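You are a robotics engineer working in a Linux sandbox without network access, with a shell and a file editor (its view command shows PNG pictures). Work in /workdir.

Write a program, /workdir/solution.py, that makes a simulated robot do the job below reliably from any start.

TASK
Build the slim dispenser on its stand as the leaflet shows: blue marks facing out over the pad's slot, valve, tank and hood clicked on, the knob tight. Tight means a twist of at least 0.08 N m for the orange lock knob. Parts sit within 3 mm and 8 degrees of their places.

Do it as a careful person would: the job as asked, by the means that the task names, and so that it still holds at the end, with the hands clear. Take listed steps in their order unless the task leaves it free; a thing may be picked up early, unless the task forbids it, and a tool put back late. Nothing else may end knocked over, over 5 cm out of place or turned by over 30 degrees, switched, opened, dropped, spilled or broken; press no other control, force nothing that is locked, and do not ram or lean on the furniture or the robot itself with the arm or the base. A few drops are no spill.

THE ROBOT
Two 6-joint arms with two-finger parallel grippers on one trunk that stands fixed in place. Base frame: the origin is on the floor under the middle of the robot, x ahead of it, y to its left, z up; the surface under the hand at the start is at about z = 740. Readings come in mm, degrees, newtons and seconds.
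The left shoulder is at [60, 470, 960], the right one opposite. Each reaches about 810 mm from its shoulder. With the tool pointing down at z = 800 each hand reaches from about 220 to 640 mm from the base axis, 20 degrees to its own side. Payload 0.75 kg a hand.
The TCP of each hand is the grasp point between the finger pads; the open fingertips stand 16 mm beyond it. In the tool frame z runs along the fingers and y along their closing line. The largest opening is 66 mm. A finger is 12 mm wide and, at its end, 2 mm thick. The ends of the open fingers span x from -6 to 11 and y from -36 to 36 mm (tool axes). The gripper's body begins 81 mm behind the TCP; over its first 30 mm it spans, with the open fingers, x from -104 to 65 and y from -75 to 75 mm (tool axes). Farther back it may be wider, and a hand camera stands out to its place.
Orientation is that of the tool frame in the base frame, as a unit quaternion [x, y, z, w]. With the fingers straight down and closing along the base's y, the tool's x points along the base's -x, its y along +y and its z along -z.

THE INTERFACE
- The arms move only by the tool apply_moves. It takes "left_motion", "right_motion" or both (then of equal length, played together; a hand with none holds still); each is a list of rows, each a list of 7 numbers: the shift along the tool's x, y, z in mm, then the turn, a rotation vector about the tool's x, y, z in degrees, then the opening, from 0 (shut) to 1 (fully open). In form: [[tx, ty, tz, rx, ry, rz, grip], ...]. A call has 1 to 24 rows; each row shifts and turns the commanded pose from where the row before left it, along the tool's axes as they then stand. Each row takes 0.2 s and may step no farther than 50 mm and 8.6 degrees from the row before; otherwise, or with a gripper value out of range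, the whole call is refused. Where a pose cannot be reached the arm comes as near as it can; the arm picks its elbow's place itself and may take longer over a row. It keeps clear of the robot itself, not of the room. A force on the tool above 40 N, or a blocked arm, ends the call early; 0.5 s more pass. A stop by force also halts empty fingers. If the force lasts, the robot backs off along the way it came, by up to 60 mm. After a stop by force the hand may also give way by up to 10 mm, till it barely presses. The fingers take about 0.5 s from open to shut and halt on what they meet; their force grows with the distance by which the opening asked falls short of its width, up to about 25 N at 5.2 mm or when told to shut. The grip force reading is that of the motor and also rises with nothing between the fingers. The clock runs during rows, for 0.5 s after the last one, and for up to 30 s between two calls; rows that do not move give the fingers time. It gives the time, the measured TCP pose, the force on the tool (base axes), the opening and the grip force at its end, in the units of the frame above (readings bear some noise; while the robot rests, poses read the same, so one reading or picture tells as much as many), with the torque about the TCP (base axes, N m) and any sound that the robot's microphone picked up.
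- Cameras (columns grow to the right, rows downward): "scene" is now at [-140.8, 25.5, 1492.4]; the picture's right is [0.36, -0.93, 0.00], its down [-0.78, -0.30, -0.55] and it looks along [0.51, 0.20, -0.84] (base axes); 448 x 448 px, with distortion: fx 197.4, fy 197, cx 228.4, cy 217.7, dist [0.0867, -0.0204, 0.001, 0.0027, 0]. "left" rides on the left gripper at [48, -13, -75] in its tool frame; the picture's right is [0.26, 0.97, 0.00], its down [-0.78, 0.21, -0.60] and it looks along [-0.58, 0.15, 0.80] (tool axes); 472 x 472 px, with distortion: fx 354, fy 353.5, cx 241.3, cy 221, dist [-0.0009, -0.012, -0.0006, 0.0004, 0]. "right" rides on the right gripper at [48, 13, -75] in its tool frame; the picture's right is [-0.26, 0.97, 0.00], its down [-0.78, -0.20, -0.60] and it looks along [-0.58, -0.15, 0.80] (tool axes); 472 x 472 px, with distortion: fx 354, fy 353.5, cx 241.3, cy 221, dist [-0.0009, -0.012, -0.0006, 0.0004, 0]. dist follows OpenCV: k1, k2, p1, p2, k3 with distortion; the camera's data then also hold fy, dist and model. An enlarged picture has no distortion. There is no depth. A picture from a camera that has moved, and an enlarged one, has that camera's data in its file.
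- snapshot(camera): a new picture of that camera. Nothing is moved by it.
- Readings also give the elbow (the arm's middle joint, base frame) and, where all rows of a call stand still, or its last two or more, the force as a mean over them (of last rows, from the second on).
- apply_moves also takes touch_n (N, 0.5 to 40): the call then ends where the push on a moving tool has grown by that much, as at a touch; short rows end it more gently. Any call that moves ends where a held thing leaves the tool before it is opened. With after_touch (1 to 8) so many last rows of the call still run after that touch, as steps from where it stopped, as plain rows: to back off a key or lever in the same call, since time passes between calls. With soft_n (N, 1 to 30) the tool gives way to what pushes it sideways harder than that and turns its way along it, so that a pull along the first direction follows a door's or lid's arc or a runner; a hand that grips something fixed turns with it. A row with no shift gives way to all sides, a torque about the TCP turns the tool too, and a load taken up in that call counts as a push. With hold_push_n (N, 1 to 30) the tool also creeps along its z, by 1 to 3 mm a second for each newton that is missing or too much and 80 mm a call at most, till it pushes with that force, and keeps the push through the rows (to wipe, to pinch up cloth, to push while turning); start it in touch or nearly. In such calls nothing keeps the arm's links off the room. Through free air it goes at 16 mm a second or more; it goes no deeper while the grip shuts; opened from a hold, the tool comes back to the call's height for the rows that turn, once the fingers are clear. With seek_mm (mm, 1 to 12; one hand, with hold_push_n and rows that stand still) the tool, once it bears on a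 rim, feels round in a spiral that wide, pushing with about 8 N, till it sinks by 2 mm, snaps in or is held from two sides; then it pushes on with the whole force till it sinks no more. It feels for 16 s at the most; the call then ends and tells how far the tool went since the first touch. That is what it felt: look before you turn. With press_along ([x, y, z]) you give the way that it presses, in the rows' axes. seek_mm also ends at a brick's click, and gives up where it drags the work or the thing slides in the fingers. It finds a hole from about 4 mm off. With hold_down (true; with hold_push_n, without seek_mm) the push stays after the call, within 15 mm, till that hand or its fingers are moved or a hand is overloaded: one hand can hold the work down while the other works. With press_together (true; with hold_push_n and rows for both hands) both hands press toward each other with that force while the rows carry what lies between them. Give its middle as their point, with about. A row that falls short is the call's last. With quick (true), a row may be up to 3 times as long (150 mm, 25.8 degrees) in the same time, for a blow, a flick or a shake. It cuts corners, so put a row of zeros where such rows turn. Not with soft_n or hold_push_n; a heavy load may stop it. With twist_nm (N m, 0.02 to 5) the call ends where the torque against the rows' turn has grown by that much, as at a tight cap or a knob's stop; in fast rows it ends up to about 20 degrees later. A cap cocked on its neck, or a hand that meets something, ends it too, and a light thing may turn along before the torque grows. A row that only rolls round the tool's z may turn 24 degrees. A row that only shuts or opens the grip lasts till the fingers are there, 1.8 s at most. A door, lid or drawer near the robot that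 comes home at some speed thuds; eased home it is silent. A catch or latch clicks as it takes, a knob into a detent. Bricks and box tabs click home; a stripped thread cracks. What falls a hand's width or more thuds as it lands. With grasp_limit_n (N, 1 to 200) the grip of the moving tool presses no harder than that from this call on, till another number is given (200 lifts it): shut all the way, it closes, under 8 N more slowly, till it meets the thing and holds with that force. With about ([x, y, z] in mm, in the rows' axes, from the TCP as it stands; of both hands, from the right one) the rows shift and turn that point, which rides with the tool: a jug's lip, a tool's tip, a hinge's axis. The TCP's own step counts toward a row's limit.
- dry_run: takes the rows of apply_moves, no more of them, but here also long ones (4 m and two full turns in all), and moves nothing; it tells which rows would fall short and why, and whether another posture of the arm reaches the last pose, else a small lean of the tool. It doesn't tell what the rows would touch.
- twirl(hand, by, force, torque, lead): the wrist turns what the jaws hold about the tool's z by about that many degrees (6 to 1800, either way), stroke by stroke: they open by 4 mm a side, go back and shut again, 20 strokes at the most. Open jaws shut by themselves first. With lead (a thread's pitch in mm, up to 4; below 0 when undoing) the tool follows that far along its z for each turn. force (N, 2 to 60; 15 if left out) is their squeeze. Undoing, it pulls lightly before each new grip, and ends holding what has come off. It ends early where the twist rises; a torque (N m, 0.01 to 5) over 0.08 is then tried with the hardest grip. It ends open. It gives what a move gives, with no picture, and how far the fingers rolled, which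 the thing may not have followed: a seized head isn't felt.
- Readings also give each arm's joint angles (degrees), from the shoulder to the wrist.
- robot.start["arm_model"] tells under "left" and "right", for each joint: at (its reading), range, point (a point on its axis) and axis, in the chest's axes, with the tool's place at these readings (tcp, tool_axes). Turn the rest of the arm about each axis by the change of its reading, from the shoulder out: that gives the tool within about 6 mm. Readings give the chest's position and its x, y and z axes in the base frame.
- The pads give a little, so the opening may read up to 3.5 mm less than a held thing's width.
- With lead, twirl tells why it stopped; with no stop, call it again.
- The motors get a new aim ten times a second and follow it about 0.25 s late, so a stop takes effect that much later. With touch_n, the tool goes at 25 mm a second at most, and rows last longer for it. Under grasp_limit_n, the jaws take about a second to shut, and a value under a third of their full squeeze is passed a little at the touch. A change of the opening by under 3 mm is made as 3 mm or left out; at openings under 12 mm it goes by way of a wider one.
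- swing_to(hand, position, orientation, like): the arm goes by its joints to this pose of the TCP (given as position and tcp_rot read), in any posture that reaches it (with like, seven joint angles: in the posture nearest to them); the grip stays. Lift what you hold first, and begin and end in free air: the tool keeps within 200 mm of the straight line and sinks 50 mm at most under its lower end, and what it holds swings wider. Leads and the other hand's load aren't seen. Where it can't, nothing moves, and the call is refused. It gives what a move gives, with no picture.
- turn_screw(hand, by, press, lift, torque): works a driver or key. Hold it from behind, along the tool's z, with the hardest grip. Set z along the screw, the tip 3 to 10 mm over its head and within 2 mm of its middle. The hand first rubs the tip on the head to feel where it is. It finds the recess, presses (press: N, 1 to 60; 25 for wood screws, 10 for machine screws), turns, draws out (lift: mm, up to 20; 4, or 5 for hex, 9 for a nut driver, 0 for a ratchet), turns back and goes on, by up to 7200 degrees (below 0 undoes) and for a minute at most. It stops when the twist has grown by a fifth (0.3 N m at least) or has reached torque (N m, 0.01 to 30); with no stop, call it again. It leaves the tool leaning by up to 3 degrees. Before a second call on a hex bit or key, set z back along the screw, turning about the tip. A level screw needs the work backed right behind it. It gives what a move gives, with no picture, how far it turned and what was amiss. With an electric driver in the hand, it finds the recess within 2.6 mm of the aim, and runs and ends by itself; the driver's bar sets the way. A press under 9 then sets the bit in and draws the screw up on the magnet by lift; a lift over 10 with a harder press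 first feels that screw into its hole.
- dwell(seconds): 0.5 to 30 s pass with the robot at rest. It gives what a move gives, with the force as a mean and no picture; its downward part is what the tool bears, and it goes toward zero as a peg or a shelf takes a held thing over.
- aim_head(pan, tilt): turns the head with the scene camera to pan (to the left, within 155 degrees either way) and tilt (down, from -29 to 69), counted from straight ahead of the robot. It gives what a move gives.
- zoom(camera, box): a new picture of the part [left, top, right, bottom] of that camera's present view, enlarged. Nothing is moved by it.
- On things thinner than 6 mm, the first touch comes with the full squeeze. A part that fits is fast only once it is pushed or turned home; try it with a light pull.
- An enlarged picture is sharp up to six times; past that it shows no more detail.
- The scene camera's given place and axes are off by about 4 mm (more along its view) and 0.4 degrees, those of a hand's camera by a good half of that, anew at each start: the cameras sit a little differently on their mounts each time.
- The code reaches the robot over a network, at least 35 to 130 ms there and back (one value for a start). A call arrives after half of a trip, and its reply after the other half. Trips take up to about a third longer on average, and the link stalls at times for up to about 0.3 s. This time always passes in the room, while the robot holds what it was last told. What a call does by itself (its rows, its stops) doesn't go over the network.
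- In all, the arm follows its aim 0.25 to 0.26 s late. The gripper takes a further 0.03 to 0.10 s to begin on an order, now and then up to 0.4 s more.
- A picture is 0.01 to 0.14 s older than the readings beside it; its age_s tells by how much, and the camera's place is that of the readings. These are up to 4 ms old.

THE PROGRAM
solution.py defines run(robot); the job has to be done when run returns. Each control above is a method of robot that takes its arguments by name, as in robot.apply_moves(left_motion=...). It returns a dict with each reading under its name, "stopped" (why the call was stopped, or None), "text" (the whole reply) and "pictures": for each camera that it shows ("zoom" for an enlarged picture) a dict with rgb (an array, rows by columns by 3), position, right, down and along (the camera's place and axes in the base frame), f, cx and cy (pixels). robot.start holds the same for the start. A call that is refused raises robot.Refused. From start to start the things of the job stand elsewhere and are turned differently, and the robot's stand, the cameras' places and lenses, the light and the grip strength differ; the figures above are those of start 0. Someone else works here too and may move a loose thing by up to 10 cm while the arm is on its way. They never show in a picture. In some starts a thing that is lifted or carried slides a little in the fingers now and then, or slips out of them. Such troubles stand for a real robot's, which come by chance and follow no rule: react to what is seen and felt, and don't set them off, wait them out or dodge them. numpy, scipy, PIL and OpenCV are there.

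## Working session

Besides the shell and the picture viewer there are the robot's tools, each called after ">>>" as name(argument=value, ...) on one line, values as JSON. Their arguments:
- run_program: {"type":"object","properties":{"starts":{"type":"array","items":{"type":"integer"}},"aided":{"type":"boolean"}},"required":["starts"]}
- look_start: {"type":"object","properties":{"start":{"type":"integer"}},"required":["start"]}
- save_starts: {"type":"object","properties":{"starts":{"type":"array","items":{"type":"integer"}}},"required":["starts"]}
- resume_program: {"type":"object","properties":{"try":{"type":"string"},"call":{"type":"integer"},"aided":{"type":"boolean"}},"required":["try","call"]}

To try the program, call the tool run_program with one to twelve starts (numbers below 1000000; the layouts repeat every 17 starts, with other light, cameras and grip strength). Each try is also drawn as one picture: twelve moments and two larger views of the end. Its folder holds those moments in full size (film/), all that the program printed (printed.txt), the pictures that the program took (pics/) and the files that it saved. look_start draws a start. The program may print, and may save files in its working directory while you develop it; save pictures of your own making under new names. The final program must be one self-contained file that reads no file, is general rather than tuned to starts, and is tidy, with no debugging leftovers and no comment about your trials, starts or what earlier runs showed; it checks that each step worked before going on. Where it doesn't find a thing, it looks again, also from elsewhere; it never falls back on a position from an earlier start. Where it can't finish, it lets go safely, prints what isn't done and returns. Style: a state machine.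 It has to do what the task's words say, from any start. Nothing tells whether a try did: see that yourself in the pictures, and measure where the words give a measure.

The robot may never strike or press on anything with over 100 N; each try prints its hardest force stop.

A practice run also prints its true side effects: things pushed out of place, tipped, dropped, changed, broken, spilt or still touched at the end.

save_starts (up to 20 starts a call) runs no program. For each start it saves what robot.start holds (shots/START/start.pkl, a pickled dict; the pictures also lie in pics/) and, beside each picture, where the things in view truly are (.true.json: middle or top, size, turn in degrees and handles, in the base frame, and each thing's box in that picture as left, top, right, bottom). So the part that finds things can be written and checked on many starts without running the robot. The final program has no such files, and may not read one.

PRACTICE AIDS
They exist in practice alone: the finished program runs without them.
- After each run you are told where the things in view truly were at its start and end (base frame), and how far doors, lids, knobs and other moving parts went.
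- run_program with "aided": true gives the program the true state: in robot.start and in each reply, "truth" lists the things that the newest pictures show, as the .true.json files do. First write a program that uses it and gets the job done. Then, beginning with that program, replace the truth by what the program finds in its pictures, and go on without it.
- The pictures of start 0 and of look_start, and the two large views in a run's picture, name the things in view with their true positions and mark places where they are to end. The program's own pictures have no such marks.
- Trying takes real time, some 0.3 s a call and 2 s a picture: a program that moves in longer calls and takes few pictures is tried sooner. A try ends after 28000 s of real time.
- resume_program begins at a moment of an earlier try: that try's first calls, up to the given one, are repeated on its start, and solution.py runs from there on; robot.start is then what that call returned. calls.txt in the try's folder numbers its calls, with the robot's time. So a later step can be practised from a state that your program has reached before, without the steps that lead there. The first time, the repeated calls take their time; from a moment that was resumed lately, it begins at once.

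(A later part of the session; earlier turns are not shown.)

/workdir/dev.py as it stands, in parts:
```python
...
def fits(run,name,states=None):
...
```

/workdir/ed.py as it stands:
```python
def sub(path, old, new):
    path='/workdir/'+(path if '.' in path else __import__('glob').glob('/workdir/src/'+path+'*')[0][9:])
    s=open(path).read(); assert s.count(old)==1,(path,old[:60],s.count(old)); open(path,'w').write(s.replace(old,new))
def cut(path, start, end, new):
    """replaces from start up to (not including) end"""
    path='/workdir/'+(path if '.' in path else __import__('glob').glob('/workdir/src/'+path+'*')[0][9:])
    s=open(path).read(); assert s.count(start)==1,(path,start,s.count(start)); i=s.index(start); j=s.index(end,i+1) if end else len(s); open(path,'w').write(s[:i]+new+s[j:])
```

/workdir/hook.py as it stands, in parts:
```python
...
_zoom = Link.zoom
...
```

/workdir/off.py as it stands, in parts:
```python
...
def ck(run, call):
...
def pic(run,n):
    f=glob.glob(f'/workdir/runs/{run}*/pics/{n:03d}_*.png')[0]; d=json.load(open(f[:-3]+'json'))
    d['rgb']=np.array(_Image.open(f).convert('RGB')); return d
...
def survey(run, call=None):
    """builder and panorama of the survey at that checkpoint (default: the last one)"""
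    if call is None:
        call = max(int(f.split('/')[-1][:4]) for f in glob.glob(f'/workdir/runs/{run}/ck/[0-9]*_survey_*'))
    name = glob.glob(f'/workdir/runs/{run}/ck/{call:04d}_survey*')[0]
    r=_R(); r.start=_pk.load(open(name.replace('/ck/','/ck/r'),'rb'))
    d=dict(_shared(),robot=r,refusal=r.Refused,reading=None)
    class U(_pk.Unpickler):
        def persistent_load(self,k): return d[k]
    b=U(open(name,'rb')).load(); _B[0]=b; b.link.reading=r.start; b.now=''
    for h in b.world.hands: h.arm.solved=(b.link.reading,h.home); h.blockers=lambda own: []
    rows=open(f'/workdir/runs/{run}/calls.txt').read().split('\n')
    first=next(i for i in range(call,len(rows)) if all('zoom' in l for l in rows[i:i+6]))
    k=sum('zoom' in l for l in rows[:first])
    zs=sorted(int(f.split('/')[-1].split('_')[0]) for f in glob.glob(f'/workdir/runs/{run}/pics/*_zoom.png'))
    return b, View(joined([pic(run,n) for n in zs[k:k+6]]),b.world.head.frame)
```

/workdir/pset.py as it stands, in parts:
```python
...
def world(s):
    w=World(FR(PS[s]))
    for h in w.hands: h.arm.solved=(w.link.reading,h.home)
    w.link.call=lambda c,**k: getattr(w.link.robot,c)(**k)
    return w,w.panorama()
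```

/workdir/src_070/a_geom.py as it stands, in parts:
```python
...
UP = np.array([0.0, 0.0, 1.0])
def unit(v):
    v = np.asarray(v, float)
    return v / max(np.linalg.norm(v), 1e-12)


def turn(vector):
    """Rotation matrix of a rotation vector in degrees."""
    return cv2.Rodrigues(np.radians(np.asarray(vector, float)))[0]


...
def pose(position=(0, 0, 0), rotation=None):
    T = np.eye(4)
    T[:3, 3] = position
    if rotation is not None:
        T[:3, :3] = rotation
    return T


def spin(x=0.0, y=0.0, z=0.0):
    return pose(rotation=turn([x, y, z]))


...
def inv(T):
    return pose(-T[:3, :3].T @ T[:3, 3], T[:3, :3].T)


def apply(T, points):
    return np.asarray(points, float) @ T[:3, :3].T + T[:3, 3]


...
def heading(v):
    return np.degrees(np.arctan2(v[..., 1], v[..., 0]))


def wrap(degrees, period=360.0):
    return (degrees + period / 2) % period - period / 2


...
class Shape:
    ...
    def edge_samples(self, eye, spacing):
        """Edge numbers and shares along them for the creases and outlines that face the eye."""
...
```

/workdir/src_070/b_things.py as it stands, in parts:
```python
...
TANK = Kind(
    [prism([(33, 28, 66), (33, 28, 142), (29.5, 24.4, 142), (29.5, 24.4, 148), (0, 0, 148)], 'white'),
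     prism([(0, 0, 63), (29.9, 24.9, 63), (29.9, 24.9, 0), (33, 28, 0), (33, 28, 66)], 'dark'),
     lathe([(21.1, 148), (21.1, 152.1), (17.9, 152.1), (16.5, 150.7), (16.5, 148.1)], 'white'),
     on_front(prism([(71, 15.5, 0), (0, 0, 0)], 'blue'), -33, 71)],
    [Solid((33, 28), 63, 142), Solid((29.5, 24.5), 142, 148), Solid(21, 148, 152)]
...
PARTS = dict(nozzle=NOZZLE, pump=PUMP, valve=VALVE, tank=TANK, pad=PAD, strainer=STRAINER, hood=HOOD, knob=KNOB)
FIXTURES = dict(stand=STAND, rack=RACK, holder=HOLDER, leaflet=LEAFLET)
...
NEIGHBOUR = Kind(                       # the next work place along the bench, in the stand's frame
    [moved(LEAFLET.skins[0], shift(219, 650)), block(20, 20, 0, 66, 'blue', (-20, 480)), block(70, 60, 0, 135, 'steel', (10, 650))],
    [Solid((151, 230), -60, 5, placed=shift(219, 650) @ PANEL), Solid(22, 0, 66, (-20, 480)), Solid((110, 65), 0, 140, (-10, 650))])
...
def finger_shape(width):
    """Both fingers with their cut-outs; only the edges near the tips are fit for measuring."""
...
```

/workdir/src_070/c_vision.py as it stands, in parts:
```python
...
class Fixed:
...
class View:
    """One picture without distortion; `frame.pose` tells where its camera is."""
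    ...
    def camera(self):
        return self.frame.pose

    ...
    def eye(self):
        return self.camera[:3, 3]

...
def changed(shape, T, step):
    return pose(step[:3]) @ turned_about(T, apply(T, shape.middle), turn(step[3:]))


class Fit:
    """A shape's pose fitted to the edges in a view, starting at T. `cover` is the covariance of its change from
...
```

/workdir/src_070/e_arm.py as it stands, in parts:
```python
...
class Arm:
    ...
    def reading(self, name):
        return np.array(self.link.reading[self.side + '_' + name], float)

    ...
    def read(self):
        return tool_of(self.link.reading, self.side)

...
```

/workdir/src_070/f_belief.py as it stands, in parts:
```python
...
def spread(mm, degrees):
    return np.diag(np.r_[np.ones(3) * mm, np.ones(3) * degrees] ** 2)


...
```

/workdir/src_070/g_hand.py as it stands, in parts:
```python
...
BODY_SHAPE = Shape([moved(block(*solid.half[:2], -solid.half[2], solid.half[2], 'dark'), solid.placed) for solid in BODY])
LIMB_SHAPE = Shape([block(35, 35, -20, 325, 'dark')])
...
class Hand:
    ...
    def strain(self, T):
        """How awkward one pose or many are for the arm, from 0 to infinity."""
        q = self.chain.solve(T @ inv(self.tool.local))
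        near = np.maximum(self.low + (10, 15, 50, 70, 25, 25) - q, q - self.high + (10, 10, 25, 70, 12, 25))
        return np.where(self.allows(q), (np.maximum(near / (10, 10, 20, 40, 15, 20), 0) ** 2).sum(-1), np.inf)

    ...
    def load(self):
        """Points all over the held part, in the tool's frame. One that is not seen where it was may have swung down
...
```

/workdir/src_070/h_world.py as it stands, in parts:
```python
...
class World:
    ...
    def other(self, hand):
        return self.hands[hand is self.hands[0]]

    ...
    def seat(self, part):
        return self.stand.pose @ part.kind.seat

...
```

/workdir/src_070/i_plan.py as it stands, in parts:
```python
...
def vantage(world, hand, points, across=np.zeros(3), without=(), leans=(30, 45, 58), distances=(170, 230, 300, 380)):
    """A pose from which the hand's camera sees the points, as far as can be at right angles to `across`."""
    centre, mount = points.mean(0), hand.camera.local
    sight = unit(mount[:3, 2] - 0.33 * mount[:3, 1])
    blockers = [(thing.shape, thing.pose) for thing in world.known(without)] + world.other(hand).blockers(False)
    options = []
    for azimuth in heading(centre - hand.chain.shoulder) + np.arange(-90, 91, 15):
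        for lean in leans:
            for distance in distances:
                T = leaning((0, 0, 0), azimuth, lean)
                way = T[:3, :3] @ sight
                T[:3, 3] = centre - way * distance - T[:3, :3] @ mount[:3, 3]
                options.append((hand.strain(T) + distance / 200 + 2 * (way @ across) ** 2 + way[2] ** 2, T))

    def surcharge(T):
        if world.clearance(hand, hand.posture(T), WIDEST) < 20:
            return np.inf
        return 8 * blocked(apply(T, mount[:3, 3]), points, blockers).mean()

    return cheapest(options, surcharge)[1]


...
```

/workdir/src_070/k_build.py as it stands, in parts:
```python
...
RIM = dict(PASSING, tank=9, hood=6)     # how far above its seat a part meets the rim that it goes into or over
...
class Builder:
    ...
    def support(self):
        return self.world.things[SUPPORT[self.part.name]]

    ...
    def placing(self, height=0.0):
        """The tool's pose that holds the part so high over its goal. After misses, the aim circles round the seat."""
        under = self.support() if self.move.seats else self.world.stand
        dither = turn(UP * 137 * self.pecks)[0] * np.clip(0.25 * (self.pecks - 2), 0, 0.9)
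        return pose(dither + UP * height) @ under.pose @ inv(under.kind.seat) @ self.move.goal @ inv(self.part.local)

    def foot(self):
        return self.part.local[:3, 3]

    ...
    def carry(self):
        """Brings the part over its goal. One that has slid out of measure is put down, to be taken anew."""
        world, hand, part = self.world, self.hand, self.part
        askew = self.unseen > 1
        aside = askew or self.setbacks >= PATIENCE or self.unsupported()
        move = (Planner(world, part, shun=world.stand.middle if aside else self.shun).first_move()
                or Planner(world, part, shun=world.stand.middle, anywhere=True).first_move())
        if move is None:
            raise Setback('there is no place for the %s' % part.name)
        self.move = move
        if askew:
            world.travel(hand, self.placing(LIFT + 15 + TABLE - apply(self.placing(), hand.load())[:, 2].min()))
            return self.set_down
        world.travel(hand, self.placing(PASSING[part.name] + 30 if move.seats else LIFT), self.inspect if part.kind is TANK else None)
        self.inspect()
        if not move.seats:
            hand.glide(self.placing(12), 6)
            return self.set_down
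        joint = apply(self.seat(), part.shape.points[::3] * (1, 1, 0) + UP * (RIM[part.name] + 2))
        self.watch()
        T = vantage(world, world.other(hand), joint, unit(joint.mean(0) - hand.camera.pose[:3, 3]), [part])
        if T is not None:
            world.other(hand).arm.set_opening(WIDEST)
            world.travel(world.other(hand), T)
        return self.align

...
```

```bash
cd /workdir && cat src/c_vision.py | sed -n '1,215p'; python vs.py 070_start126 110 134 c2 s800
```

```text
# --------------------------------------------------------------------------- pictures

PAINTS = dict(                          # ranges of hue, saturation and value
    blue=((203, 236), (0.36, 2), (0.15, 2)), brown=((10, 29), (0.3, 0.72), (0.05, 0.52)),
    dark=((-99, 999), (-1, 0.48), (-1, 0.5)), grey=((-99, 999), (-1, 0.24), (0.26, 0.82)),
    sheen=((-99, 999), (-1, 0.2), (-1, 0.66)), steel=((-99, 999), (-1, 0.23), (0.2, 2)), white=((-99, 999), (-1, 0.25), (0.45, 2)),
    orange=((10, 31), (0.64, 2), (0.33, 2)), peach=((8, 28), (0.3, 2), (0.76, 2)),
    red=((-12, 10), (0.55, 2), (0.15, 2)),
    yellow=((32, 60), (0.65, 2), (0.15, 2)), wood=((28, 47), (0.22, 0.66), (0.3, 2)))
GLARED = dict(dark='sheen', orange='peach')             # what flat tops turn into under a lamp
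CLEAR = 0.7                             # a fit of this merit ends a search
SHRINK = 3                              # coarse searches run on a picture this many times smaller


def agreement(hsv, paint, slack=0.0):
    """How well colours agree with a paint, from 0 to 1. Slack allows for deep shade, coloured light and glare."""
    low, high = np.array(PAINTS[paint], np.float32).T
    inside = np.minimum(hsv - low + np.float32([8, 0.15, 0.3]) * slack, high - hsv + np.float32([8, 0.15, 0]) * slack)
    glare = agreement(hsv, GLARED[paint]) if paint in GLARED else 0
    if paint == 'dark' and slack:
        glare = np.maximum(glare, 0.6 * agreement(hsv, 'steel'))
    return np.maximum(np.clip(inside / np.float32([4, 0.08, 0.08]) + 0.5, 0, 1).min(-1), glare)


class Fixed:
    def __init__(self, T):
        self.pose = T


class View:
    """One picture without distortion; `frame.pose` tells where its camera is."""

    def __init__(self, picture, frame=None):
        self.rgb = np.ascontiguousarray(picture['rgb'])
        self.f, self.centre = float(picture['f']), np.array([picture['cx'], picture['cy']], float)
        self.size = np.array(self.rgb.shape[1::-1])
        self.frame = frame or Fixed(camera_of(picture))
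        self.soft = cv2.GaussianBlur(self.rgb.astype(np.float32), (0, 0), 0.8)
        self.hsv = cv2.cvtColor(self.soft / 255, cv2.COLOR_RGB2HSV)
        self.hsv[..., 0] = wrap(self.hsv[..., 0] - 120) + 120
        self.maps = {}

    @property
    def camera(self):
        return self.frame.pose

    @property
    def eye(self):
        return self.camera[:3, 3]

    def project(self, points):
        local = apply(inv(self.camera), points)
        depth = np.maximum(local[..., 2], 1.0)
        return self.centre + self.f * local[..., :2] / depth[..., None], depth

    def ray(self, uv):
        aside = (np.asarray(uv) - self.centre) / self.f
        ray = aside @ self.camera[:3, :2].T + self.camera[:3, 2]
        return ray / np.linalg.norm(ray, axis=-1, keepdims=True)

    def at_height(self, uv, z):
        ray = self.ray(uv)
        return self.eye + ray * (z - self.eye[2]) / np.minimum(ray[..., 2:], -0.01)

    def within(self, uv, margin=3):
        return ((uv > margin) & (uv < self.size - 1 - margin)).all(-1)

    def paint(self, name):
        if name not in self.maps:
            self.maps[name] = agreement(self.hsv, name)
        return self.maps[name]

    def colours(self, uv):
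        u, v = uv.round().astype(int).T
        return self.hsv[v, u]

    def coarse(self, name):
        """A shrunken map with a blank border, of a paint or of the edges across one of eight directions."""
        if ('coarse', name) not in self.maps:
            found = self.edge_maps() if name not in PAINTS else {name: shrunk(self.paint(name))}
            self.maps.update({('coarse', key): np.pad(m, 200) for key, m in found.items()})
        return self.maps['coarse', name]

    def edge_maps(self):
        small = shrunk(np.sqrt(self.soft + 4) * 16)
        gx, gy = cv2.Sobel(small, cv2.CV_32F, 1, 0) / 8, cv2.Sobel(small, cv2.CV_32F, 0, 1) / 8
        best = (gx ** 2 + gy ** 2).argmax(2)[..., None]
        gx, gy = np.take_along_axis(gx, best, 2)[..., 0], np.take_along_axis(gy, best, 2)[..., 0]
        power, way = gx ** 2 + gy ** 2, np.arctan2(gy, gx)
        power = power / (power + 4.0 ** 2)
        return {k: cv2.GaussianBlur(power * (np.cos(way - k * np.pi / 8) ** 6 - 0.22), (0, 0), 0.8) for k in range(8)}


def blocked(eye, points, blockers):
    """Which points lie behind any of the blockers, given as pairs of shape and pose."""
    hidden = np.zeros(len(points), bool)
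    for shape, T in blockers:
        source, local = apply(inv(T), eye), apply(inv(T), points)
        rays = local - source
        share = np.clip(rays @ (shape.middle - source) / (rays ** 2).sum(1), 0, 1)
        near = ~hidden & (np.linalg.norm(source + share[:, None] * rays - shape.middle, axis=1) < shape.radius)
        if near.any():
            hidden[near] = shape.hides(source, local[near])
    return hidden


def shrunk(image):
    rows, columns = np.array(image.shape[:2]) // SHRINK
    return cv2.resize(image[:rows * SHRINK, :columns * SHRINK], (columns, rows), interpolation=cv2.INTER_AREA)


def camera_of(picture):
    u, _, vt = np.linalg.svd(np.c_[picture['right'], picture['down'], picture['along']])
    return pose(picture['position'], u @ vt)


def joined(tiles):
    """One picture out of several enlarged parts of the same view."""
    f = np.mean([t['f'] for t in tiles])
    corners = np.array([[(0 - t['cx'], 0 - t['cy']), np.array(t['rgb'].shape[1::-1]) - (t['cx'], t['cy'])] for t in tiles])
    corners = corners * f / np.array([t['f'] for t in tiles])[:, None, None]
    low, high = corners[:, 0].min(0), corners[:, 1].max(0)
    rgb = np.zeros((*(high - low).astype(int)[::-1], 3), np.uint8)
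    for tile, corner in zip(tiles, corners[:, 0]):
        cv2.warpAffine(tile['rgb'], np.c_[np.eye(2) * f / tile['f'], corner - low], rgb.shape[1::-1], rgb,
                       cv2.INTER_LINEAR, cv2.BORDER_TRANSPARENT)
    return dict(tiles[0], rgb=rgb, f=f, cx=-low[0], cy=-low[1])


# --------------------------------------------------------------------------- fitting shapes to pictures

class Trace:
    """The visible edges of a shape in one view, with the picture's edges found near them."""

    def __init__(self, view, shape, T, blockers=(), spacing=5.0, margin=3):
        eye = apply(inv(T), view.eye)
        depth = np.linalg.norm(eye - shape.middle)
        self.edges, self.shares = shape.edge_samples(eye, max(spacing * depth / view.f, shape.radius / 45))
        points, ways = shape.on_edges(self.edges, self.shares)
        own = ~shape.hides(eye, points)
        keep = own & view.within(view.project(apply(T, points))[0], margin)
        keep[keep] = ~blocked(view.eye, apply(T, points[keep]), blockers)
        self.share_seen = keep.sum() / max(own.sum(), 1)
        self.view, self.points, self.ways = view, points[keep], ways[keep]
        self.edges, self.shares = self.edges[keep], self.shares[keep]
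        self.place(T)

    def place(self, T):
        self.uv = self.view.project(apply(T, self.points))[0]
        along = self.view.project(apply(T, self.points + 0.1 * self.ways))[0] - self.uv
        self.along = along / np.maximum(np.linalg.norm(along, axis=1), 1e-9)[:, None]
        self.across = self.along[:, ::-1] * (1, -1)

    def search(self, reach, keep=4):
        """Finds the strongest steps in colour across each edge, up to `reach` pixels from it."""
        steps = np.arange(-reach - 2, reach + 3, dtype=float)
        grid = self.uv[:, None] + steps[None, :, None] * self.across[:, None]
        profile = sum(cv2.remap(self.view.soft, (grid + t * self.along[:, None]).astype(np.float32), None,
                                cv2.INTER_LINEAR, borderMode=cv2.BORDER_REPLICATE) for t in (-3, -1.5, 0, 1.5, 3)) / 5
        slope = np.linalg.norm(profile[:, 2:] - profile[:, :-2], axis=2) / 2
        left, mid, right = slope[:, :-2], slope[:, 1:-1], slope[:, 2:]
        peaks = np.where((mid >= left) & (mid > right), mid, 0) * 8 / np.sqrt(profile[:, 2:-2].mean(2) + 4)
        best = np.argsort(-peaks, axis=1)[:, :keep]
        fine = (left - right) / np.minimum(2 * (left - 2 * mid + right), -1e-6)
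        self.offsets = steps[2:-2][best] + np.clip(np.take_along_axis(fine, best, 1), -0.5, 0.5)
        height = np.take_along_axis(peaks, best, 1)
        self.strength = height ** 2 / (height ** 2 + 3.0 ** 2) * np.sqrt(height / np.maximum(height[:, :1], 1e-6))

    def errors(self, points, scale):
        """Signed distances in pixels from the projected points to the likeliest found edges, and their weights."""
        moved_by = np.einsum('ij,ij->i', self.view.project(points)[0] - self.uv, self.across)
        errors = self.offsets - moved_by[:, None]
        weights = self.strength / (1 + (errors / scale) ** 2) ** 2
        best = weights.argmax(1)[:, None]
        return np.take_along_axis(errors, best, 1)[:, 0], np.take_along_axis(weights, best, 1)[:, 0]

    def slopes(self, points, pivot):
        """Change of those distances per mm of shift and per degree of turn about the pivot."""
        camera = self.view.camera
        local = apply(inv(camera), points)
        g = np.c_[self.across, -np.einsum('ij,ij->i', self.across, local[:, :2]) / local[:, 2]]
        g = (g * self.view.f / local[:, 2:]) @ camera[:3, :3].T
        return np.c_[g, np.radians(np.cross(points - pivot, g))]


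def painted(view, shape, T, blockers, count=80):
    """Pixels that should show the shape's faces, with their paints."""
    points, paints = shape.face_samples(apply(inv(T), view.eye), count)
    points = apply(T, points)
    keep = ~blocked(view.eye, points, blockers)
    return view.project(points[keep])[0], paints[keep]


def change(shape, A, B):
    """Shift of the shape's middle and turn about it, from pose A to pose B."""
    return np.r_[apply(B, shape.middle) - apply(A, shape.middle), turn_of(B @ inv(A))]


def changed(shape, T, step):
    return pose(step[:3]) @ turned_about(T, apply(T, shape.middle), turn(step[3:]))


class Fit:
    """A shape's pose fitted to the edges in a view, starting at T. `cover` is the covariance of its change from
    the prior pose. `weight` and `pull` hold what the picture alone says, as a quadratic about the result."""

    def __init__(self, view, shape, T, cover, prior=None, blockers=(), reaches=(10, 6, 4, 2)):
        prior = T if prior is None else prior
        stiffness = np.linalg.inv(cover + np.eye(6) * 1e-6)
        self.pose, self.score, self.likeness, self.share_seen = T, 0.0, 0.0, 0.0
        self.edges = self.paint = 0.0
        per_mm = view.f / view.project(apply(T, shape.middle))[1]
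        for i, reach in enumerate(reaches):
```

View /tmp/a.png

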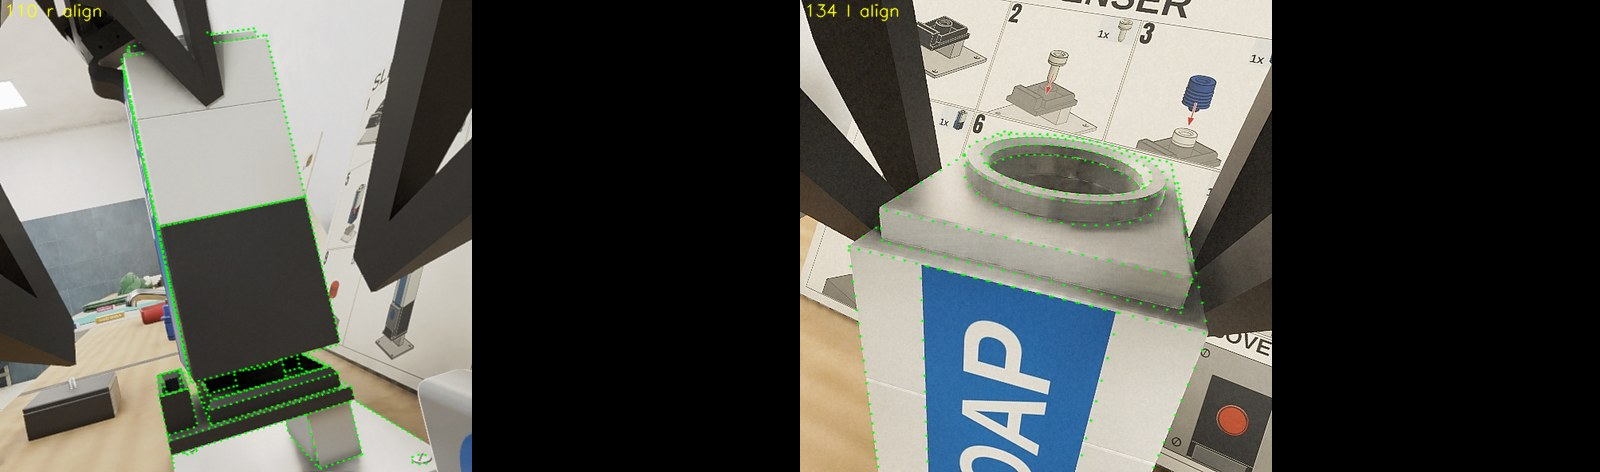

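```bash
cd /workdir && sed -n '215,262p' src/c_vision.py; sed -n '/^class Shape/,/^class Solid/p' src/a_geom.py; sed -n '/^def block/,/^def moved/p' src/a_geom.py
```

```text
        for i, reach in enumerate(reaches):
            if i % 2 == 0:
                trace = Trace(view, shape, T, blockers)
            if len(trace.points) < 12:
                return
            trace.place(T)
            trace.search(reach)
            for scale in (0.8, 0.6, 0.4, 0.4):
                points = apply(T, trace.points)
                errors, weights = trace.errors(points, max(reach * scale, 0.25 * per_mm, 1.0))
                J = trace.slopes(points, apply(T, shape.middle))
                weights = weights / ((0.6 * reach) ** 2 + (0.3 * per_mm) ** 2)
                self.weight, pull = J.T @ (J * weights[:, None]), J.T @ (errors * weights)
                step = np.linalg.solve(stiffness + self.weight, pull - stiffness @ change(shape, prior, T))
                T, self.pull = changed(shape, T, step), pull - self.weight @ step
        self.pose, self.share_seen = T, trace.share_seen
        self.edges = float(trace.errors(apply(T, trace.points), max(2.0, 0.45 * per_mm))[1].mean())
        spots, paints = painted(view, shape, T, blockers)
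        inside = view.within(spots, 0)
        colours, paints = view.colours(spots[inside]), paints[inside]
        strict, self.paint = (sum(agreement(colours[paints == paint], paint, slack).sum() for paint in set(paints))
                              / max(len(paints), 1) for slack in (0.0, 1.0))
        self.score = self.edges * min(1.0, strict + 0.2)
        self.likeness = self.edges * min(1.0, self.paint + 0.4)


def slide(view, shape, T, reach_mm, blockers=(), count=3):
    """Slides the shape's edges and paints over the picture. Returns the best scores, each with the ray on which
    the shape's middle then lies."""
    uv, depth = view.project(apply(T, shape.middle))
    reach = int(min(reach_mm * view.f / depth / SHRINK, 60)) + 1
    trace = Trace(view, shape, T, blockers, 6.0, -reach * SHRINK // 2)
    spots, paints = painted(view, shape, T, blockers, 50)
    if len(trace.points) < 10 or not len(spots):
        return []
    ways = np.round(np.arctan2(trace.across[:, 1], trace.across[:, 0]) / np.pi * 8).astype(int) % 8
    score = np.zeros((2 * reach + 1,) * 2, np.float32)
    for places, names, weight in ((trace.uv, ways, 1.0), (spots, paints, 0.5)):
        corners = np.round(np.clip(places + 0.5, -300, view.size + 300) / SHRINK - 0.5).astype(int) + 200 - reach
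        for (u, v), name in zip(corners, names):
            score += view.coarse(name)[v:v + 2 * reach + 1, u:u + 2 * reach + 1] * (weight / len(names))
    found = []
    for _ in range(count):
        v, u = np.unravel_index(score.argmax(), score.shape)
        found.append((float(score[v, u]) * trace.share_seen ** 0.3, view.ray(uv + (np.array([u, v]) - reach) * SHRINK)))
        score[max(v - 3, 0):v + 4, max(u - 3, 0):u + 4] = -1
    return found

class Shape:
    """Quad mesh with its creases. The rim of an open skin counts as a crease, so a flat skin is a printed mark,
    which covers the creases beneath it."""

    def __init__(self, skins):
        quads, paints, printed, ends, sides, rims = [], [], [], [], [], []
        for rings, paint in skins:
            k, n = rings.shape[:2]
            ahead = np.roll(rings, -1, axis=1)
            face = len(paints) + np.arange((k - 1) * n).reshape(k - 1, n)
            quads.append(np.stack([rings[:-1], ahead[:-1], ahead[1:], rings[1:]], 2).reshape(-1, 4, 3))
            paints += [paint] * face.size
            printed += [k == 2 and np.ptp(rings[1], axis=0).max() < 0.1] * face.size
            ends += [np.stack([rings, ahead], 2).reshape(-1, 2, 3), np.stack([rings[:-1], rings[1:]], 2).reshape(-1, 2, 3)]
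            sides += [np.stack([np.r_[face[:1], face], np.r_[face, face[-1:]]], 2).reshape(-1, 2),
                      np.stack([np.roll(face, 1, axis=1), face], 2).reshape(-1, 2)]
            rims += [np.repeat(np.isin(np.arange(k), (0, k - 1)), n), np.zeros(face.size, bool)]
        self.quads, self.paints, self.printed = np.concatenate(quads), np.array(paints), np.array(printed)
        normals = np.cross(self.quads[:, 2] - self.quads[:, 0], self.quads[:, 3] - self.quads[:, 1])
        self.areas = np.linalg.norm(normals, axis=1) / 2
        self.normals = normals / np.maximum(2 * self.areas, 1e-12)[:, None]
        self.middles = self.quads.mean(1)
        self.ends, self.sides = np.concatenate(ends), np.concatenate(sides)
        bend = np.einsum('ij,ij->i', self.normals[self.sides[:, 0]], self.normals[self.sides[:, 1]])
        self.crease = (bend < 0.93) | np.concatenate(rims)
        self.usable = np.linalg.norm(self.ends[:, 1] - self.ends[:, 0], axis=1) > 0.1
        self.points = self.quads.reshape(-1, 3)
        self.low, self.high = self.points.min(0), self.points.max(0)
        self.middle = (self.low + self.high) / 2
        self.radius = np.linalg.norm(self.points - self.middle, axis=1).max()

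    def facing(self, eye):
        return np.einsum('ij,ij->i', self.normals, eye - self.middles) > 0

    def hides(self, eye, points, slack=0.6):
        """Which points lie behind this shape as seen from the eye (all in the shape's frame)."""
        front = self.facing(eye) & (self.areas > 0.01)
        q, normals = self.quads[front] - eye, self.normals[front]
        rays = points - eye
        length = np.linalg.norm(rays, axis=1)
        rays = (rays / length[:, None]).astype(np.float32)
        inside = np.ones((len(points), len(q)), bool)
        for i in range(4):
            inside &= rays @ np.cross(q[:, i], q[:, (i + 1) % 4]).astype(np.float32).T <= 1e-4
        row, col = np.nonzero(inside)
        slope = np.minimum(np.einsum('ij,ij->i', rays[row], normals[col]), -1e-6)
        depth = np.einsum('ij,ij->i', q[col, 0], normals[col]) / slope
        hidden, slack = np.zeros(len(points), bool), np.where(self.printed[front][col], 0.02, slack)
        hidden[row[(depth > 0) & (depth < length[row] - np.minimum(slack / np.sqrt(-slope), 5 * slack))]] = True
        return hidden

    def edge_samples(self, eye, spacing):
        """Edge numbers and shares along them for the creases and outlines that face the eye."""
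        front = self.facing(eye)[self.sides]
        outline = front[:, 0] != front[:, 1]
        edges = np.nonzero(self.usable & (outline | (self.crease & front.any(1))))[0]
        a, b = self.ends[edges, 0] - eye, self.ends[edges, 1] - eye
        seen = np.linalg.norm(np.cross(a, b), axis=1) / np.linalg.norm(a + b, axis=1) * 2
        marks = np.r_[0, np.cumsum(seen)]
        along = np.arange(spacing / 2, marks[-1], spacing)
        index = np.searchsorted(marks, along) - 1
        return edges[index], (along - marks[index]) / seen[index]

    def on_edges(self, edges, shares):
        a, b = self.ends[edges, 0], self.ends[edges, 1]
        return a + shares[:, None] * (b - a), (b - a) / np.linalg.norm(b - a, axis=1)[:, None]

    def face_samples(self, eye, count):
        """Points spread over the faces that the eye sees, with their paints."""
        rays = eye - self.middles
        weight = self.areas * np.maximum(np.einsum('ij,ij->i', self.normals, rays), 0)
        marks = np.cumsum(weight)
        k = np.arange(count)
        face = np.searchsorted(marks, (k + 0.5) / count * marks[-1])
        s, t = (0.1 + 0.8 * (k * 0.7549 % 1))[:, None], (0.1 + 0.8 * (k * 0.5698 % 1))[:, None]
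        q = self.quads[face]
        points = (1 - t) * ((1 - s) * q[:, 0] + s * q[:, 1]) + t * ((1 - s) * q[:, 3] + s * q[:, 2])
        keep = ~self.hides(eye, points, 0.02)
        return points[keep], self.paints[face[keep]]


class Solid:
def block(hx, hy, z0, z1, paint, at=(0, 0)):
    return prism([(0, 0, z0), (hx, hy, z0), (hx, hy, z1), (0, 0, z1)], paint, at)


def pillow(hx, hy, z0, z1, r, paint):
    """A block with its edges rounded to the radius r."""
    arc = np.radians(np.linspace(0, 90, 6))
    a = (arc + np.radians([[0], [90], [180], [270]])).ravel()
    core = np.repeat([[1, 1], [-1, 1], [-1, -1], [1, -1]], len(arc), axis=0) * (hx - r, hy - r)
    levels = [(np.sin(b), z0 + r - r * np.cos(b)) for b in arc] + [(np.cos(b), z1 - r + r * np.sin(b)) for b in arc]
    rings = [np.c_[core + max(r * out, 0.01) * np.c_[np.cos(a), np.sin(a)], np.full(len(a), z)] for out, z in levels]
    return np.array([rings[0] * (0.001, 0.001, 1), *rings, rings[-1] * (0.001, 0.001, 1)]), paint


def moved(skin, T):
```

```bash
cd /workdir && cat > e1.py <<'E'
from ed import *
cut('a', "    def edge_samples(self, eye, spacing):", "        a, b = self.ends[edges, 0] - eye", '''    def edge_samples(self, eye, spacing):
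        """Edge numbers and shares along them for the creases and outlines that face the eye. The creases of a face
        that is seen almost edge-on are left out, since they are taken for each other."""
        rays = eye - self.middles
        slant = (np.einsum('ij,ij->i', self.normals, rays) / np.linalg.norm(rays, axis=1))[self.sides]
        edges = np.nonzero(self.usable & np.where(self.crease, slant.max(1) > GRAZING, slant.prod(1) < 0))[0]
''')
sub('a', "class Shape:", "GRAZING = 0.15                          # the sine of the least angle at which a face is seen well\n\n\nclass Shape:")
E
python e1.py; grep -n "GRAZING = " -B4 -A3 src/a_geom.py; cat > t72.py <<'E'
exec(open('off.py').read())
np.set_printoptions(precision=1)
run=sys.argv[1]
rec=_pk.load(open(f'runs/{run}/fits.pkl','rb'))
zs=sorted(int(f.split('/')[-1].split('_')[0]) for f in glob.glob(f'runs/{run}/pics/*_zoom.png'))
K=dict(FIXTURES,**PARTS,neighbour=NEIGHBOUR)
def shp(n): return BODY_SHAPE if n=='BODY' else LIMB_SHAPE if n=='LIMB' else K[n].shape if isinstance(n,str) else finger_shape(n)
for r in rec:
    if r['name']!='tank' or not 104<=r['n']<=145 or r['camera'][1,3]>60: continue
    v=View(pic(run,zs[r['z']]),Fixed(r['camera'])); bl=[(shp(n),T) for n,T in r['blockers']]
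    out=f"{r['n']} slant {np.degrees(np.arcsin(unit(v.eye-apply(r['T'],(-33,0,70)))@-r['T'][:3,0])):.1f} "
    for g in (0.0,0.15,0.25):
        GRAZING=g
        for a in (0,3,6):
            f=Fit(v,TANK.shape,changed(TANK.shape,r['T'],np.array([0,0,0,0,0,a])),spread(2,2),blockers=bl,reaches=(12,8,6,4,2,2))
            out+=f" {heading(f.pose[:3,0]):.1f}({f.likeness:.2f})"
        out+=f' sd{np.sqrt(np.linalg.inv(f.weight)[5,5]):.2f} |'
    print(out)
E
python t72.py 070_start126
```

```text
122-def moved(skin, T):
123-    return apply(T, skin[0]), skin[1]
124-
125-
126:GRAZING = 0.15                          # the sine of the least angle at which a face is seen well
127-
128-
129-class Shape:
104 slant 3.2  -4.1(0.71) -4.1(0.72) 0.1(0.78) sd0.21 | 0.8(0.88) 1.2(0.87) 1.9(0.87) sd0.64 | 0.8(0.88) 1.2(0.87) 2.4(0.87) sd0.63 |
106 slant 0.5  0.0(0.73) -2.0(0.77) -1.8(0.76) sd0.28 | 0.9(0.89) 1.4(0.90) 1.7(0.90) sd0.56 | 0.9(0.89) 1.4(0.90) 1.7(0.90) sd0.56 |
108 slant 0.1  -1.8(0.81) -1.7(0.82) -1.7(0.82) sd0.19 | -0.3(0.85) 0.2(0.85) 0.5(0.85) sd0.52 | -0.3(0.85) 0.2(0.85) 0.5(0.85) sd0.52 |
110 slant 0.1  -1.7(0.86) -1.7(0.84) 3.1(0.79) sd0.15 | -0.2(0.84) 0.4(0.84) 3.5(0.84) sd0.46 | -0.3(0.85) 0.4(0.84) 3.5(0.84) sd0.46 |
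112 slant 0.2  -1.5(0.87) -1.4(0.85) 3.7(0.81) sd0.14 | -0.9(0.84) -0.1(0.83) 4.1(0.84) sd0.42 | -0.9(0.84) -0.1(0.83) 4.1(0.85) sd0.42 |
115 slant 0.2  -1.7(0.86) -1.7(0.85) 3.8(0.80) sd0.14 | -1.0(0.82) -0.3(0.82) 4.2(0.85) sd0.40 | -1.1(0.82) -0.2(0.82) 4.1(0.85) sd0.40 |
117 slant 0.1  -1.7(0.86) -1.7(0.84) 4.4(0.81) sd0.14 | -0.7(0.82) 0.1(0.82) 4.8(0.85) sd0.41 | -0.7(0.83) 0.1(0.82) 4.8(0.85) sd0.41 |
119 slant 0.1  -2.0(0.81) -2.0(0.85) 4.3(0.71) sd0.16 | 0.3(0.82) 0.7(0.82) 1.1(0.82) sd0.56 | 0.2(0.82) 0.7(0.82) 1.1(0.81) sd0.57 |
121 slant 0.1  -1.6(0.86) -1.6(0.84) 4.6(0.75) sd0.14 | 0.4(0.83) 0.9(0.83) 1.4(0.82) sd0.52 | 0.4(0.83) 0.9(0.82) 1.4(0.83) sd0.52 |
124 slant 0.1  -1.3(0.80) -1.3(0.84) 4.9(0.73) sd0.14 | 0.3(0.80) 1.0(0.80) 1.7(0.79) sd0.61 | 0.3(0.79) 1.0(0.80) 1.8(0.80) sd0.60 |
126 slant 0.1  0.4(0.78) -1.4(0.84) 5.0(0.69) sd0.17 | 0.5(0.79) 1.8(0.80) 2.3(0.80) sd0.55 | 0.5(0.79) 1.8(0.80) 2.2(0.80) sd0.55 |
128 slant 0.1  -1.0(0.84) -1.0(0.84) -1.0(0.81) sd0.15 | 1.5(0.78) 2.2(0.79) 3.0(0.78) sd0.57 | 1.5(0.77) 2.2(0.79) 3.0(0.78) sd0.57 |
130 slant 0.1  -1.1(0.84) -1.1(0.82) -1.1(0.82) sd0.15 | 1.6(0.79) 2.3(0.79) 2.8(0.80) sd0.54 | 1.7(0.79) 2.3(0.80) 2.8(0.79) sd0.55 |
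133 slant 0.2  -1.3(0.83) -1.3(0.81) -1.3(0.81) sd0.15 | 0.7(0.76) 1.5(0.77) 2.8(0.78) sd0.65 | 0.8(0.76) 1.4(0.77) 2.9(0.78) sd0.65 |
135 slant 0.1  -1.1(0.85) -1.1(0.82) -1.1(0.82) sd0.15 | -1.0(0.73) 3.3(0.79) 3.8(0.80) sd0.51 | -1.1(0.73) 3.3(0.79) 3.9(0.79) sd0.56 |
137 slant 0.3  -1.6(0.83) -1.6(0.80) -1.6(0.80) sd0.16 | -0.7(0.71) 1.1(0.72) 3.3(0.74) sd0.63 | -0.7(0.71) 1.1(0.72) 3.3(0.74) sd0.62 |
139 slant 0.1  -1.6(0.83) -1.7(0.80) -1.6(0.80) sd0.15 | -0.0(0.71) 1.3(0.72) 2.8(0.74) sd0.74 | -0.0(0.71) 1.1(0.72) 3.0(0.74) sd0.72 |
142 slant 0.1  -0.3(0.83) -0.3(0.83) -0.3(0.80) sd0.15 | 1.4(0.74) 3.4(0.77) 4.1(0.78) sd0.56 | 1.5(0.75) 3.2(0.77) 4.1(0.78) sd0.60 |
```

```bash
cd /workdir && cat > t73.py <<'E'
exec(open('off.py').read())
log=lambda *a: None
def truth(b,key):
    t=b.link.reading.get('truth') or []
    t=t.get('things',[]) if isinstance(t,dict) else t
    return next((x for x in t if key in x['name']),None)
part=sys.argv[2]
for run in sorted(glob.glob('runs/'+sys.argv[1]+'*')):
    run=run[5:]; out=[]; fs=sorted(glob.glob(f'runs/{run}/ck/[0-9]*_insert_'+part+'*'))
    for f in fs[:int(sys.argv[3])]:
        n=f.split('/')[-1]; b=ck(run,int(n[:4])); p=b.world.things[part]; t=truth(b,dict(tank='body').get(part,part)); k=truth(b,'body')
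        E=inv(b.seat())@p.pose
        out.append(f"{wrap(heading(E[:3,0]),180):.1f}/{t and k and wrap(t['yaw']-k['yaw']*(part=='hood')+90*(part!='hood'),180):.0f}" if t and k else '?')
    if fs:
        w=b.world; s=[apply(inv(b.seat()),h.camera.pose[:3,3]) for h in (b.hand,w.other(b.hand))]
        print(run,b.hand.side[0],len(fs),'own',s[0].round(),'helper',s[1].round(),*out)
E
python t73.py 070 hood 10; python t73.py 066 hood 10;  python t73.py 070 tank 2
```

```text
070_start117 l 4 own [-83. -12.  65.] helper [ -74. -271.  260.] 0.2/0 0.5/1 0.4/1 -0.3/0
070_start118 l 1 own [-75. -12.  78.] helper [ -71. -276.  264.] 0.6/0
070_start119 l 4 own [ 19.  11. 119.] helper [-237. -161.  261.] -0.1/0 -0.6/-1 -1.0/-1 -0.0/0
070_start120 r 1 own [-96.  14.  52.] helper [-97. 262. 262.] -0.1/0
070_start121 l 3 own [-95.  -9.  49.] helper [-207. -198.  263.] 0.0/0 -0.4/-1 1.0/1
070_start122 l 1 own [-99. -13.  50.] helper [-102. -263.  264.] 0.2/0
070_start123 l 14 own [ 14.  12. 118.] helper [-178. -216.  263.] -0.3/-1 -0.2/-1 -0.3/-1 0.2/-1 0.1/-1 -0.5/-2 0.2/-1 -0.2/-1 -0.3/-1 -0.9/-2
070_start124 r 1 own [-89.  15.  49.] helper [-92. 268. 258.] -0.5/-1
070_start125 l 30 own [-76. -16.  76.] helper [  29. -220.   62.] -0.1/0 -0.2/-1 0.0/-1 -0.8/-1 -0.1/-1 -0.1/-1 -0.2/-1 -0.4/-1 -0.8/-1 0.6/0
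070_start127 l 3 own [-75. -12.  83.] helper [-113. -258.  263.] 0.7/1 -0.2/0 0.0/0
070_start128 l 3 own [-88. -11.  64.] helper [ -64. -271.  259.] 0.2/0 -0.1/0 -0.8/-1
066_start102 l 1 own [ 22.  14. 118.] helper [-189. -216.  264.] -0.3/0
066_start103 r 9 own [-93.  13.  46.] helper [-94. 262. 261.] -0.6/-1 -0.7/0 -0.0/-1 0.2/0 -0.0/0 0.1/0 -0.7/0 0.2/1 -0.2/0
066_start110 l 1 own [-82. -13.  80.] helper [ -35. -278.  264.] 0.4/0
066_start92 l 1 own [ -0.  12. 117.] helper [-192. -211.  264.] 0.1/0
066_start94 l 3 own [-90. -13.  68.] helper [ -76. -273.  261.] 1.2/1 -0.2/0 -0.2/-1
066_start95 l 4 own [-97. -10.  54.] helper [   1. -222.  205.] 0.1/1 0.1/0 -0.0/0 0.2/0
066_start96 r 1 own [-90.  11.  72.] helper [-67. 271. 262.] 0.4/1
066_start97 l 1 own [-80. -14.  82.] helper [-193. -206.  262.] -0.3/-1
066_start98 r 1 own [-91.  12.  69.] helper [-68. 272. 260.] -0.2/0
066_start99 l 16 own [-91. -11.  41.] helper [   8. -224.   60.] -0.0/0 0.2/0 -0.1/0 0.2/0 0.0/0 0.2/0 -0.2/0 -0.0/0 1.0/1 -0.1/0
070_start117 l 2 own [-81. -15. 170.] helper [   6. -218.   70.] 0.6/0 0.9/1
070_start118 r 1 own [ -11. -104.  175.] helper [-12. 158.  51.] 0.3/1
070_start119 l 1 own [-78. -13. 198.] helper [  27. -220.   64.] -0.5/0
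070_start120 l 1 own [-97. -13. 146.] helper [ -18. -220.   65.] -0.2/-1
070_start121 l 1 own [-88.  -8. 177.] helper [   1. -220.   65.] 0.5/0
070_start122 r 1 own [ -10. -105.  149.] helper [-12. 159.  52.] 0.1/0
070_start123 l 1 own [-79. -11. 191.] helper [  28. -219.   63.] -0.2/0
070_start124 r 1 own [ 17. -41. 251.] helper [-17. 155.  51.] 0.5/1
070_start125 l 2 own [-75. -11. 190.] helper [  23. -216.   65.] 0.4/1 0.1/1
070_start126 l 28 own [-78.  -9. 192.] helper [ -41. -215.   64.] -1.0/3 -1.1/5
070_start127 r 1 own [ -10. -122.  148.] helper [ -9. 159.  53.] 0.2/0
070_start128 r 1 own [  -9. -103.  174.] helper [-11. 157.  53.] 0.4/1
```

```bash
cd /workdir && cat > e1.py <<'E'
from ed import *
sub('i', '''    """A pose from which the hand's camera sees the points, as far as can be at right angles to `across`."""''',
'''    """A pose from which the hand's camera sees the points, as far as can be at right angles to `across`. It looks
    at the stack over a corner, since a box shows poorly how it is turned when it is seen square on."""''')
sub('i', '''                options.append((hand.strain(T) + distance / 200 + 2 * (way @ across) ** 2 + way[2] ** 2, T))
''', '''                x, y, z = way @ world.stand.pose[:3, :3]
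                square = max(0.38 * (1 - z ** 2) - abs(x * y), 0)
                options.append((hand.strain(T) + distance / 200 + 2 * (way @ across) ** 2 + z ** 2 + 4 * square, T))
''')
sub('k', '''        T = vantage(world, world.other(hand), joint, unit(joint.mean(0) - hand.camera.pose[:3, 3]), [part])
''', '''        across = turn(UP * (0, 40, -40)[self.setbacks % 3]) @ unit(joint.mean(0) - hand.camera.pose[:3, 3])
        T = vantage(world, world.other(hand), joint, across, [part])
''')
sub('k', '''        """The tool's pose that holds the part so high over its goal. After misses, the aim circles round the seat."""
        under = self.support() if self.move.seats else self.world.stand
        dither = turn(UP * 137 * self.pecks)[0] * np.clip(0.25 * (self.pecks - 2), 0, 0.9)
        return pose(dither + UP * height) @ under.pose @ inv(under.kind.seat) @ self.move.goal @ inv(self.part.local)
''', '''        """The tool's pose that holds the part so high over its goal. After misses, the aim circles round the seat
        and turns a little to either side."""
        under, reach = self.support() if self.move.seats else self.world.stand, np.clip(0.25 * (self.pecks - 2), 0, 0.9)
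        dither = pose(reach * turn(UP * 137 * self.pecks)[0] + UP * height)
        goal = under.pose @ inv(under.kind.seat) @ self.move.goal @ spin(z=reach * (0, 1, -1)[self.pecks // 2 % 3])
        return dither @ goal @ inv(self.part.local)
''')
E
python e1.py; cat > t74.py <<'E'
exec(open('off.py').read())
log=lambda *a: None
for run in sorted(glob.glob('runs/070*')):
    run=run[5:]; out=''
    for part in PARTS:
        fs=sorted(glob.glob(f'runs/{run}/ck/[0-9]*_align_'+part+'*'))
        if not fs: continue
        b=ck(run,int(fs[0].split('/')[-1][:4])); w=b.world; hand=b.hand; p=b.part; o=w.other(hand)
        joint = apply(b.seat(), p.shape.points[::3] * (1, 1, 0) + UP * (RIM[p.name] + 2))
        out+=f' {part[:3]} {(o.camera.pose[:3,3]-joint.mean(0)).round().astype(int).tolist()}'
        for sb in (0,1,2)[:3 if part in('tank','hood') else 1]:
            across = turn(UP * (0, 40, -40)[sb]) @ unit(joint.mean(0) - hand.camera.pose[:3, 3])
            T=vantage(w,o,joint,across,[p])
            out+='>'+(str(((T@o.camera.local)[:3,3]-joint.mean(0)).round().astype(int).tolist()) if T is not None else 'None')
    print(run[-3:],out.replace(', ',','))
E
python t74.py
```

```text
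117  noz [-220,45,58]>[-63,195,105] pum [-16,219,53]>[-68,212,56] val [-67,193,103]>[-64,195,105] tan [3,-219,59]>[57,-197,104]>[-67,-283,73]>[57,-197,104] pad [1,219,54]>[-57,216,56] str [-54,-219,55]>[-52,-217,56] hoo [-74,-272,253]>[-141,-245,254]>[-200,-200,254]>[-141,-245,254] kno [-106,-177,108]>[-99,-179,104]
118  noz [-17,220,55]>[-72,211,57] pum [-75,208,58]>[-68,193,105] val [-75,206,57]>[-72,211,56] tan [-15,158,41]>[-68,193,105]>[-68,193,105]>[-53,156,41] pad [-9,216,55]>[-61,215,56] str [-50,-196,103]>[-99,-179,105] hoo [-70,-277,256]>[-140,-245,254]>[-199,-200,254]>[-140,-245,254] kno [-52,-217,52]>[-52,-217,56]
119  noz [20,-201,101]>[-190,-77,105] pum [18,-199,103]>[-190,-76,105] val [-71,208,57]>[90,184,105] tan [27,-221,53]>[29,-221,56]>[29,-221,56]>[29,-221,56] pad [-19,-218,58]>[-18,-222,56] str [-209,-82,55]>[-206,-85,56] hoo [-231,-162,253]>[-115,-258,254]>[-115,-258,254]>[-115,-258,254] kno [29,-222,55]>[29,-221,56]
120  noz [-17,217,51]>[-70,212,56] pum [-18,216,54]>[-70,212,56] val [-69,193,105]>[-66,194,105] tan [-20,-219,54]>[-75,-210,56]>[-75,-210,56]>[-75,-210,56] pad [-4,219,55]>[-60,215,56] str [-72,210,53]>[-114,170,105] hoo [-98,264,253]>[-96,265,254]>[-96,265,254]>[-96,265,254] kno [-75,-211,55]>[-76,-210,56]
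121  noz [-222,-53,58]>[-214,-61,56] pum [-73,207,56]>[-71,212,56] val [-71,210,56]>[-67,194,104] tan [-1,-219,54]>[-52,-198,105]>[79,-280,73]>[-52,-198,105] pad [-2,220,54]>[-60,215,55] str [-65,194,104]>[-115,170,104] hoo [-204,-199,254]>[-202,-197,254]>[-202,-197,254]>[-202,-197,254] kno [-57,-215,57]>[-55,-216,56]
122  noz [-23,216,54]>[-74,210,56] pum [-72,205,56]>[-68,193,104] val [-21,216,54]>[-72,211,56] tan [-14,160,42]>[-68,193,104]>[-68,193,104]>[-54,156,41] pad [-12,213,51]>[-62,214,56] str [-17,222,48]>[-73,211,56] hoo [-101,-262,255]>[-101,-264,254]>[-101,-264,254]>[-101,-264,254] kno [-75,-211,55]>[-117,-168,105]
123  noz [-67,210,58]>[92,183,105] pum [-193,-74,101]>[-190,-77,104] val [-69,209,59]>[92,183,105] tan [27,-221,52]>[29,-221,56]>[29,-221,56]>[29,-221,56] pad [-20,-218,56]>[-17,-223,56] str [-209,-83,53]>[-206,-85,56] hoo [-228,-165,252]>[-178,-220,254]>[-178,-220,254]>[-178,-220,254] kno [31,-221,50]>[29,-221,56]
124  noz [-69,213,52]>[-66,194,104] pum [-76,207,54]>[-66,194,104] val [-70,211,54]>[-66,194,104] tan [-14,157,41]>[-52,157,41]>[-52,157,41]>[-52,157,41] pad [-7,222,56]>[-60,215,55] str [-23,-220,52]>[-77,-209,56] hoo [-95,268,250]>[-95,267,253]>[-95,267,253]>[-95,267,253] kno [-76,-210,56]>[-77,-209,56]
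125  noz [20,-197,102]>[-189,-78,105] pum [-193,-73,106]>[-206,-85,56] val [-72,210,59]>[90,184,105] tan [24,-215,55]>[29,-221,56]>[29,-221,56]>[29,-221,56] pad [-18,-218,60]>[-17,-222,56] str [-72,210,56]>[-72,211,56] hoo [-230,-167,254]>[-177,-220,254]>[-177,-220,254]>[-177,-220,254] kno [28,-219,54]>[30,-221,56]
126  noz [-215,-78,53]>[-207,-82,56] pum [-215,-77,56]>[-207,-82,56] val [-213,-77,54]>[-207,-82,56] tan [-41,-216,53]>[-32,-221,56]>[-32,-221,56]>[-32,-221,56]
127  noz [-73,204,55]>[91,184,104] pum [35,-286,72]>[111,-269,74] val [-68,192,105]>[91,183,104] tan [-10,160,43]>[92,183,104]>[92,183,104]>[92,183,104] pad [-20,-219,59]>[-17,-222,57] str [25,-218,50]>[29,-221,56] hoo [-118,-256,254]>[-115,-258,255]>[-228,-166,255]>[-115,-258,255] kno [-34,-218,55]>[-104,-246,137]
128  noz [-209,-66,55]>[-214,-64,56] pum [-72,205,59]>[-71,211,57] val [-73,207,58]>[-70,212,57] tan [-11,159,43]>[-66,194,105]>[-66,194,105]>[-52,156,42] pad [-3,220,56]>[-59,215,57] str [-72,209,58]>[-70,211,57] hoo [-72,-271,251]>[-71,-273,254]>[-244,-143,254]>[-71,-273,254] kno [-55,-215,55]>[-98,-180,105]
```

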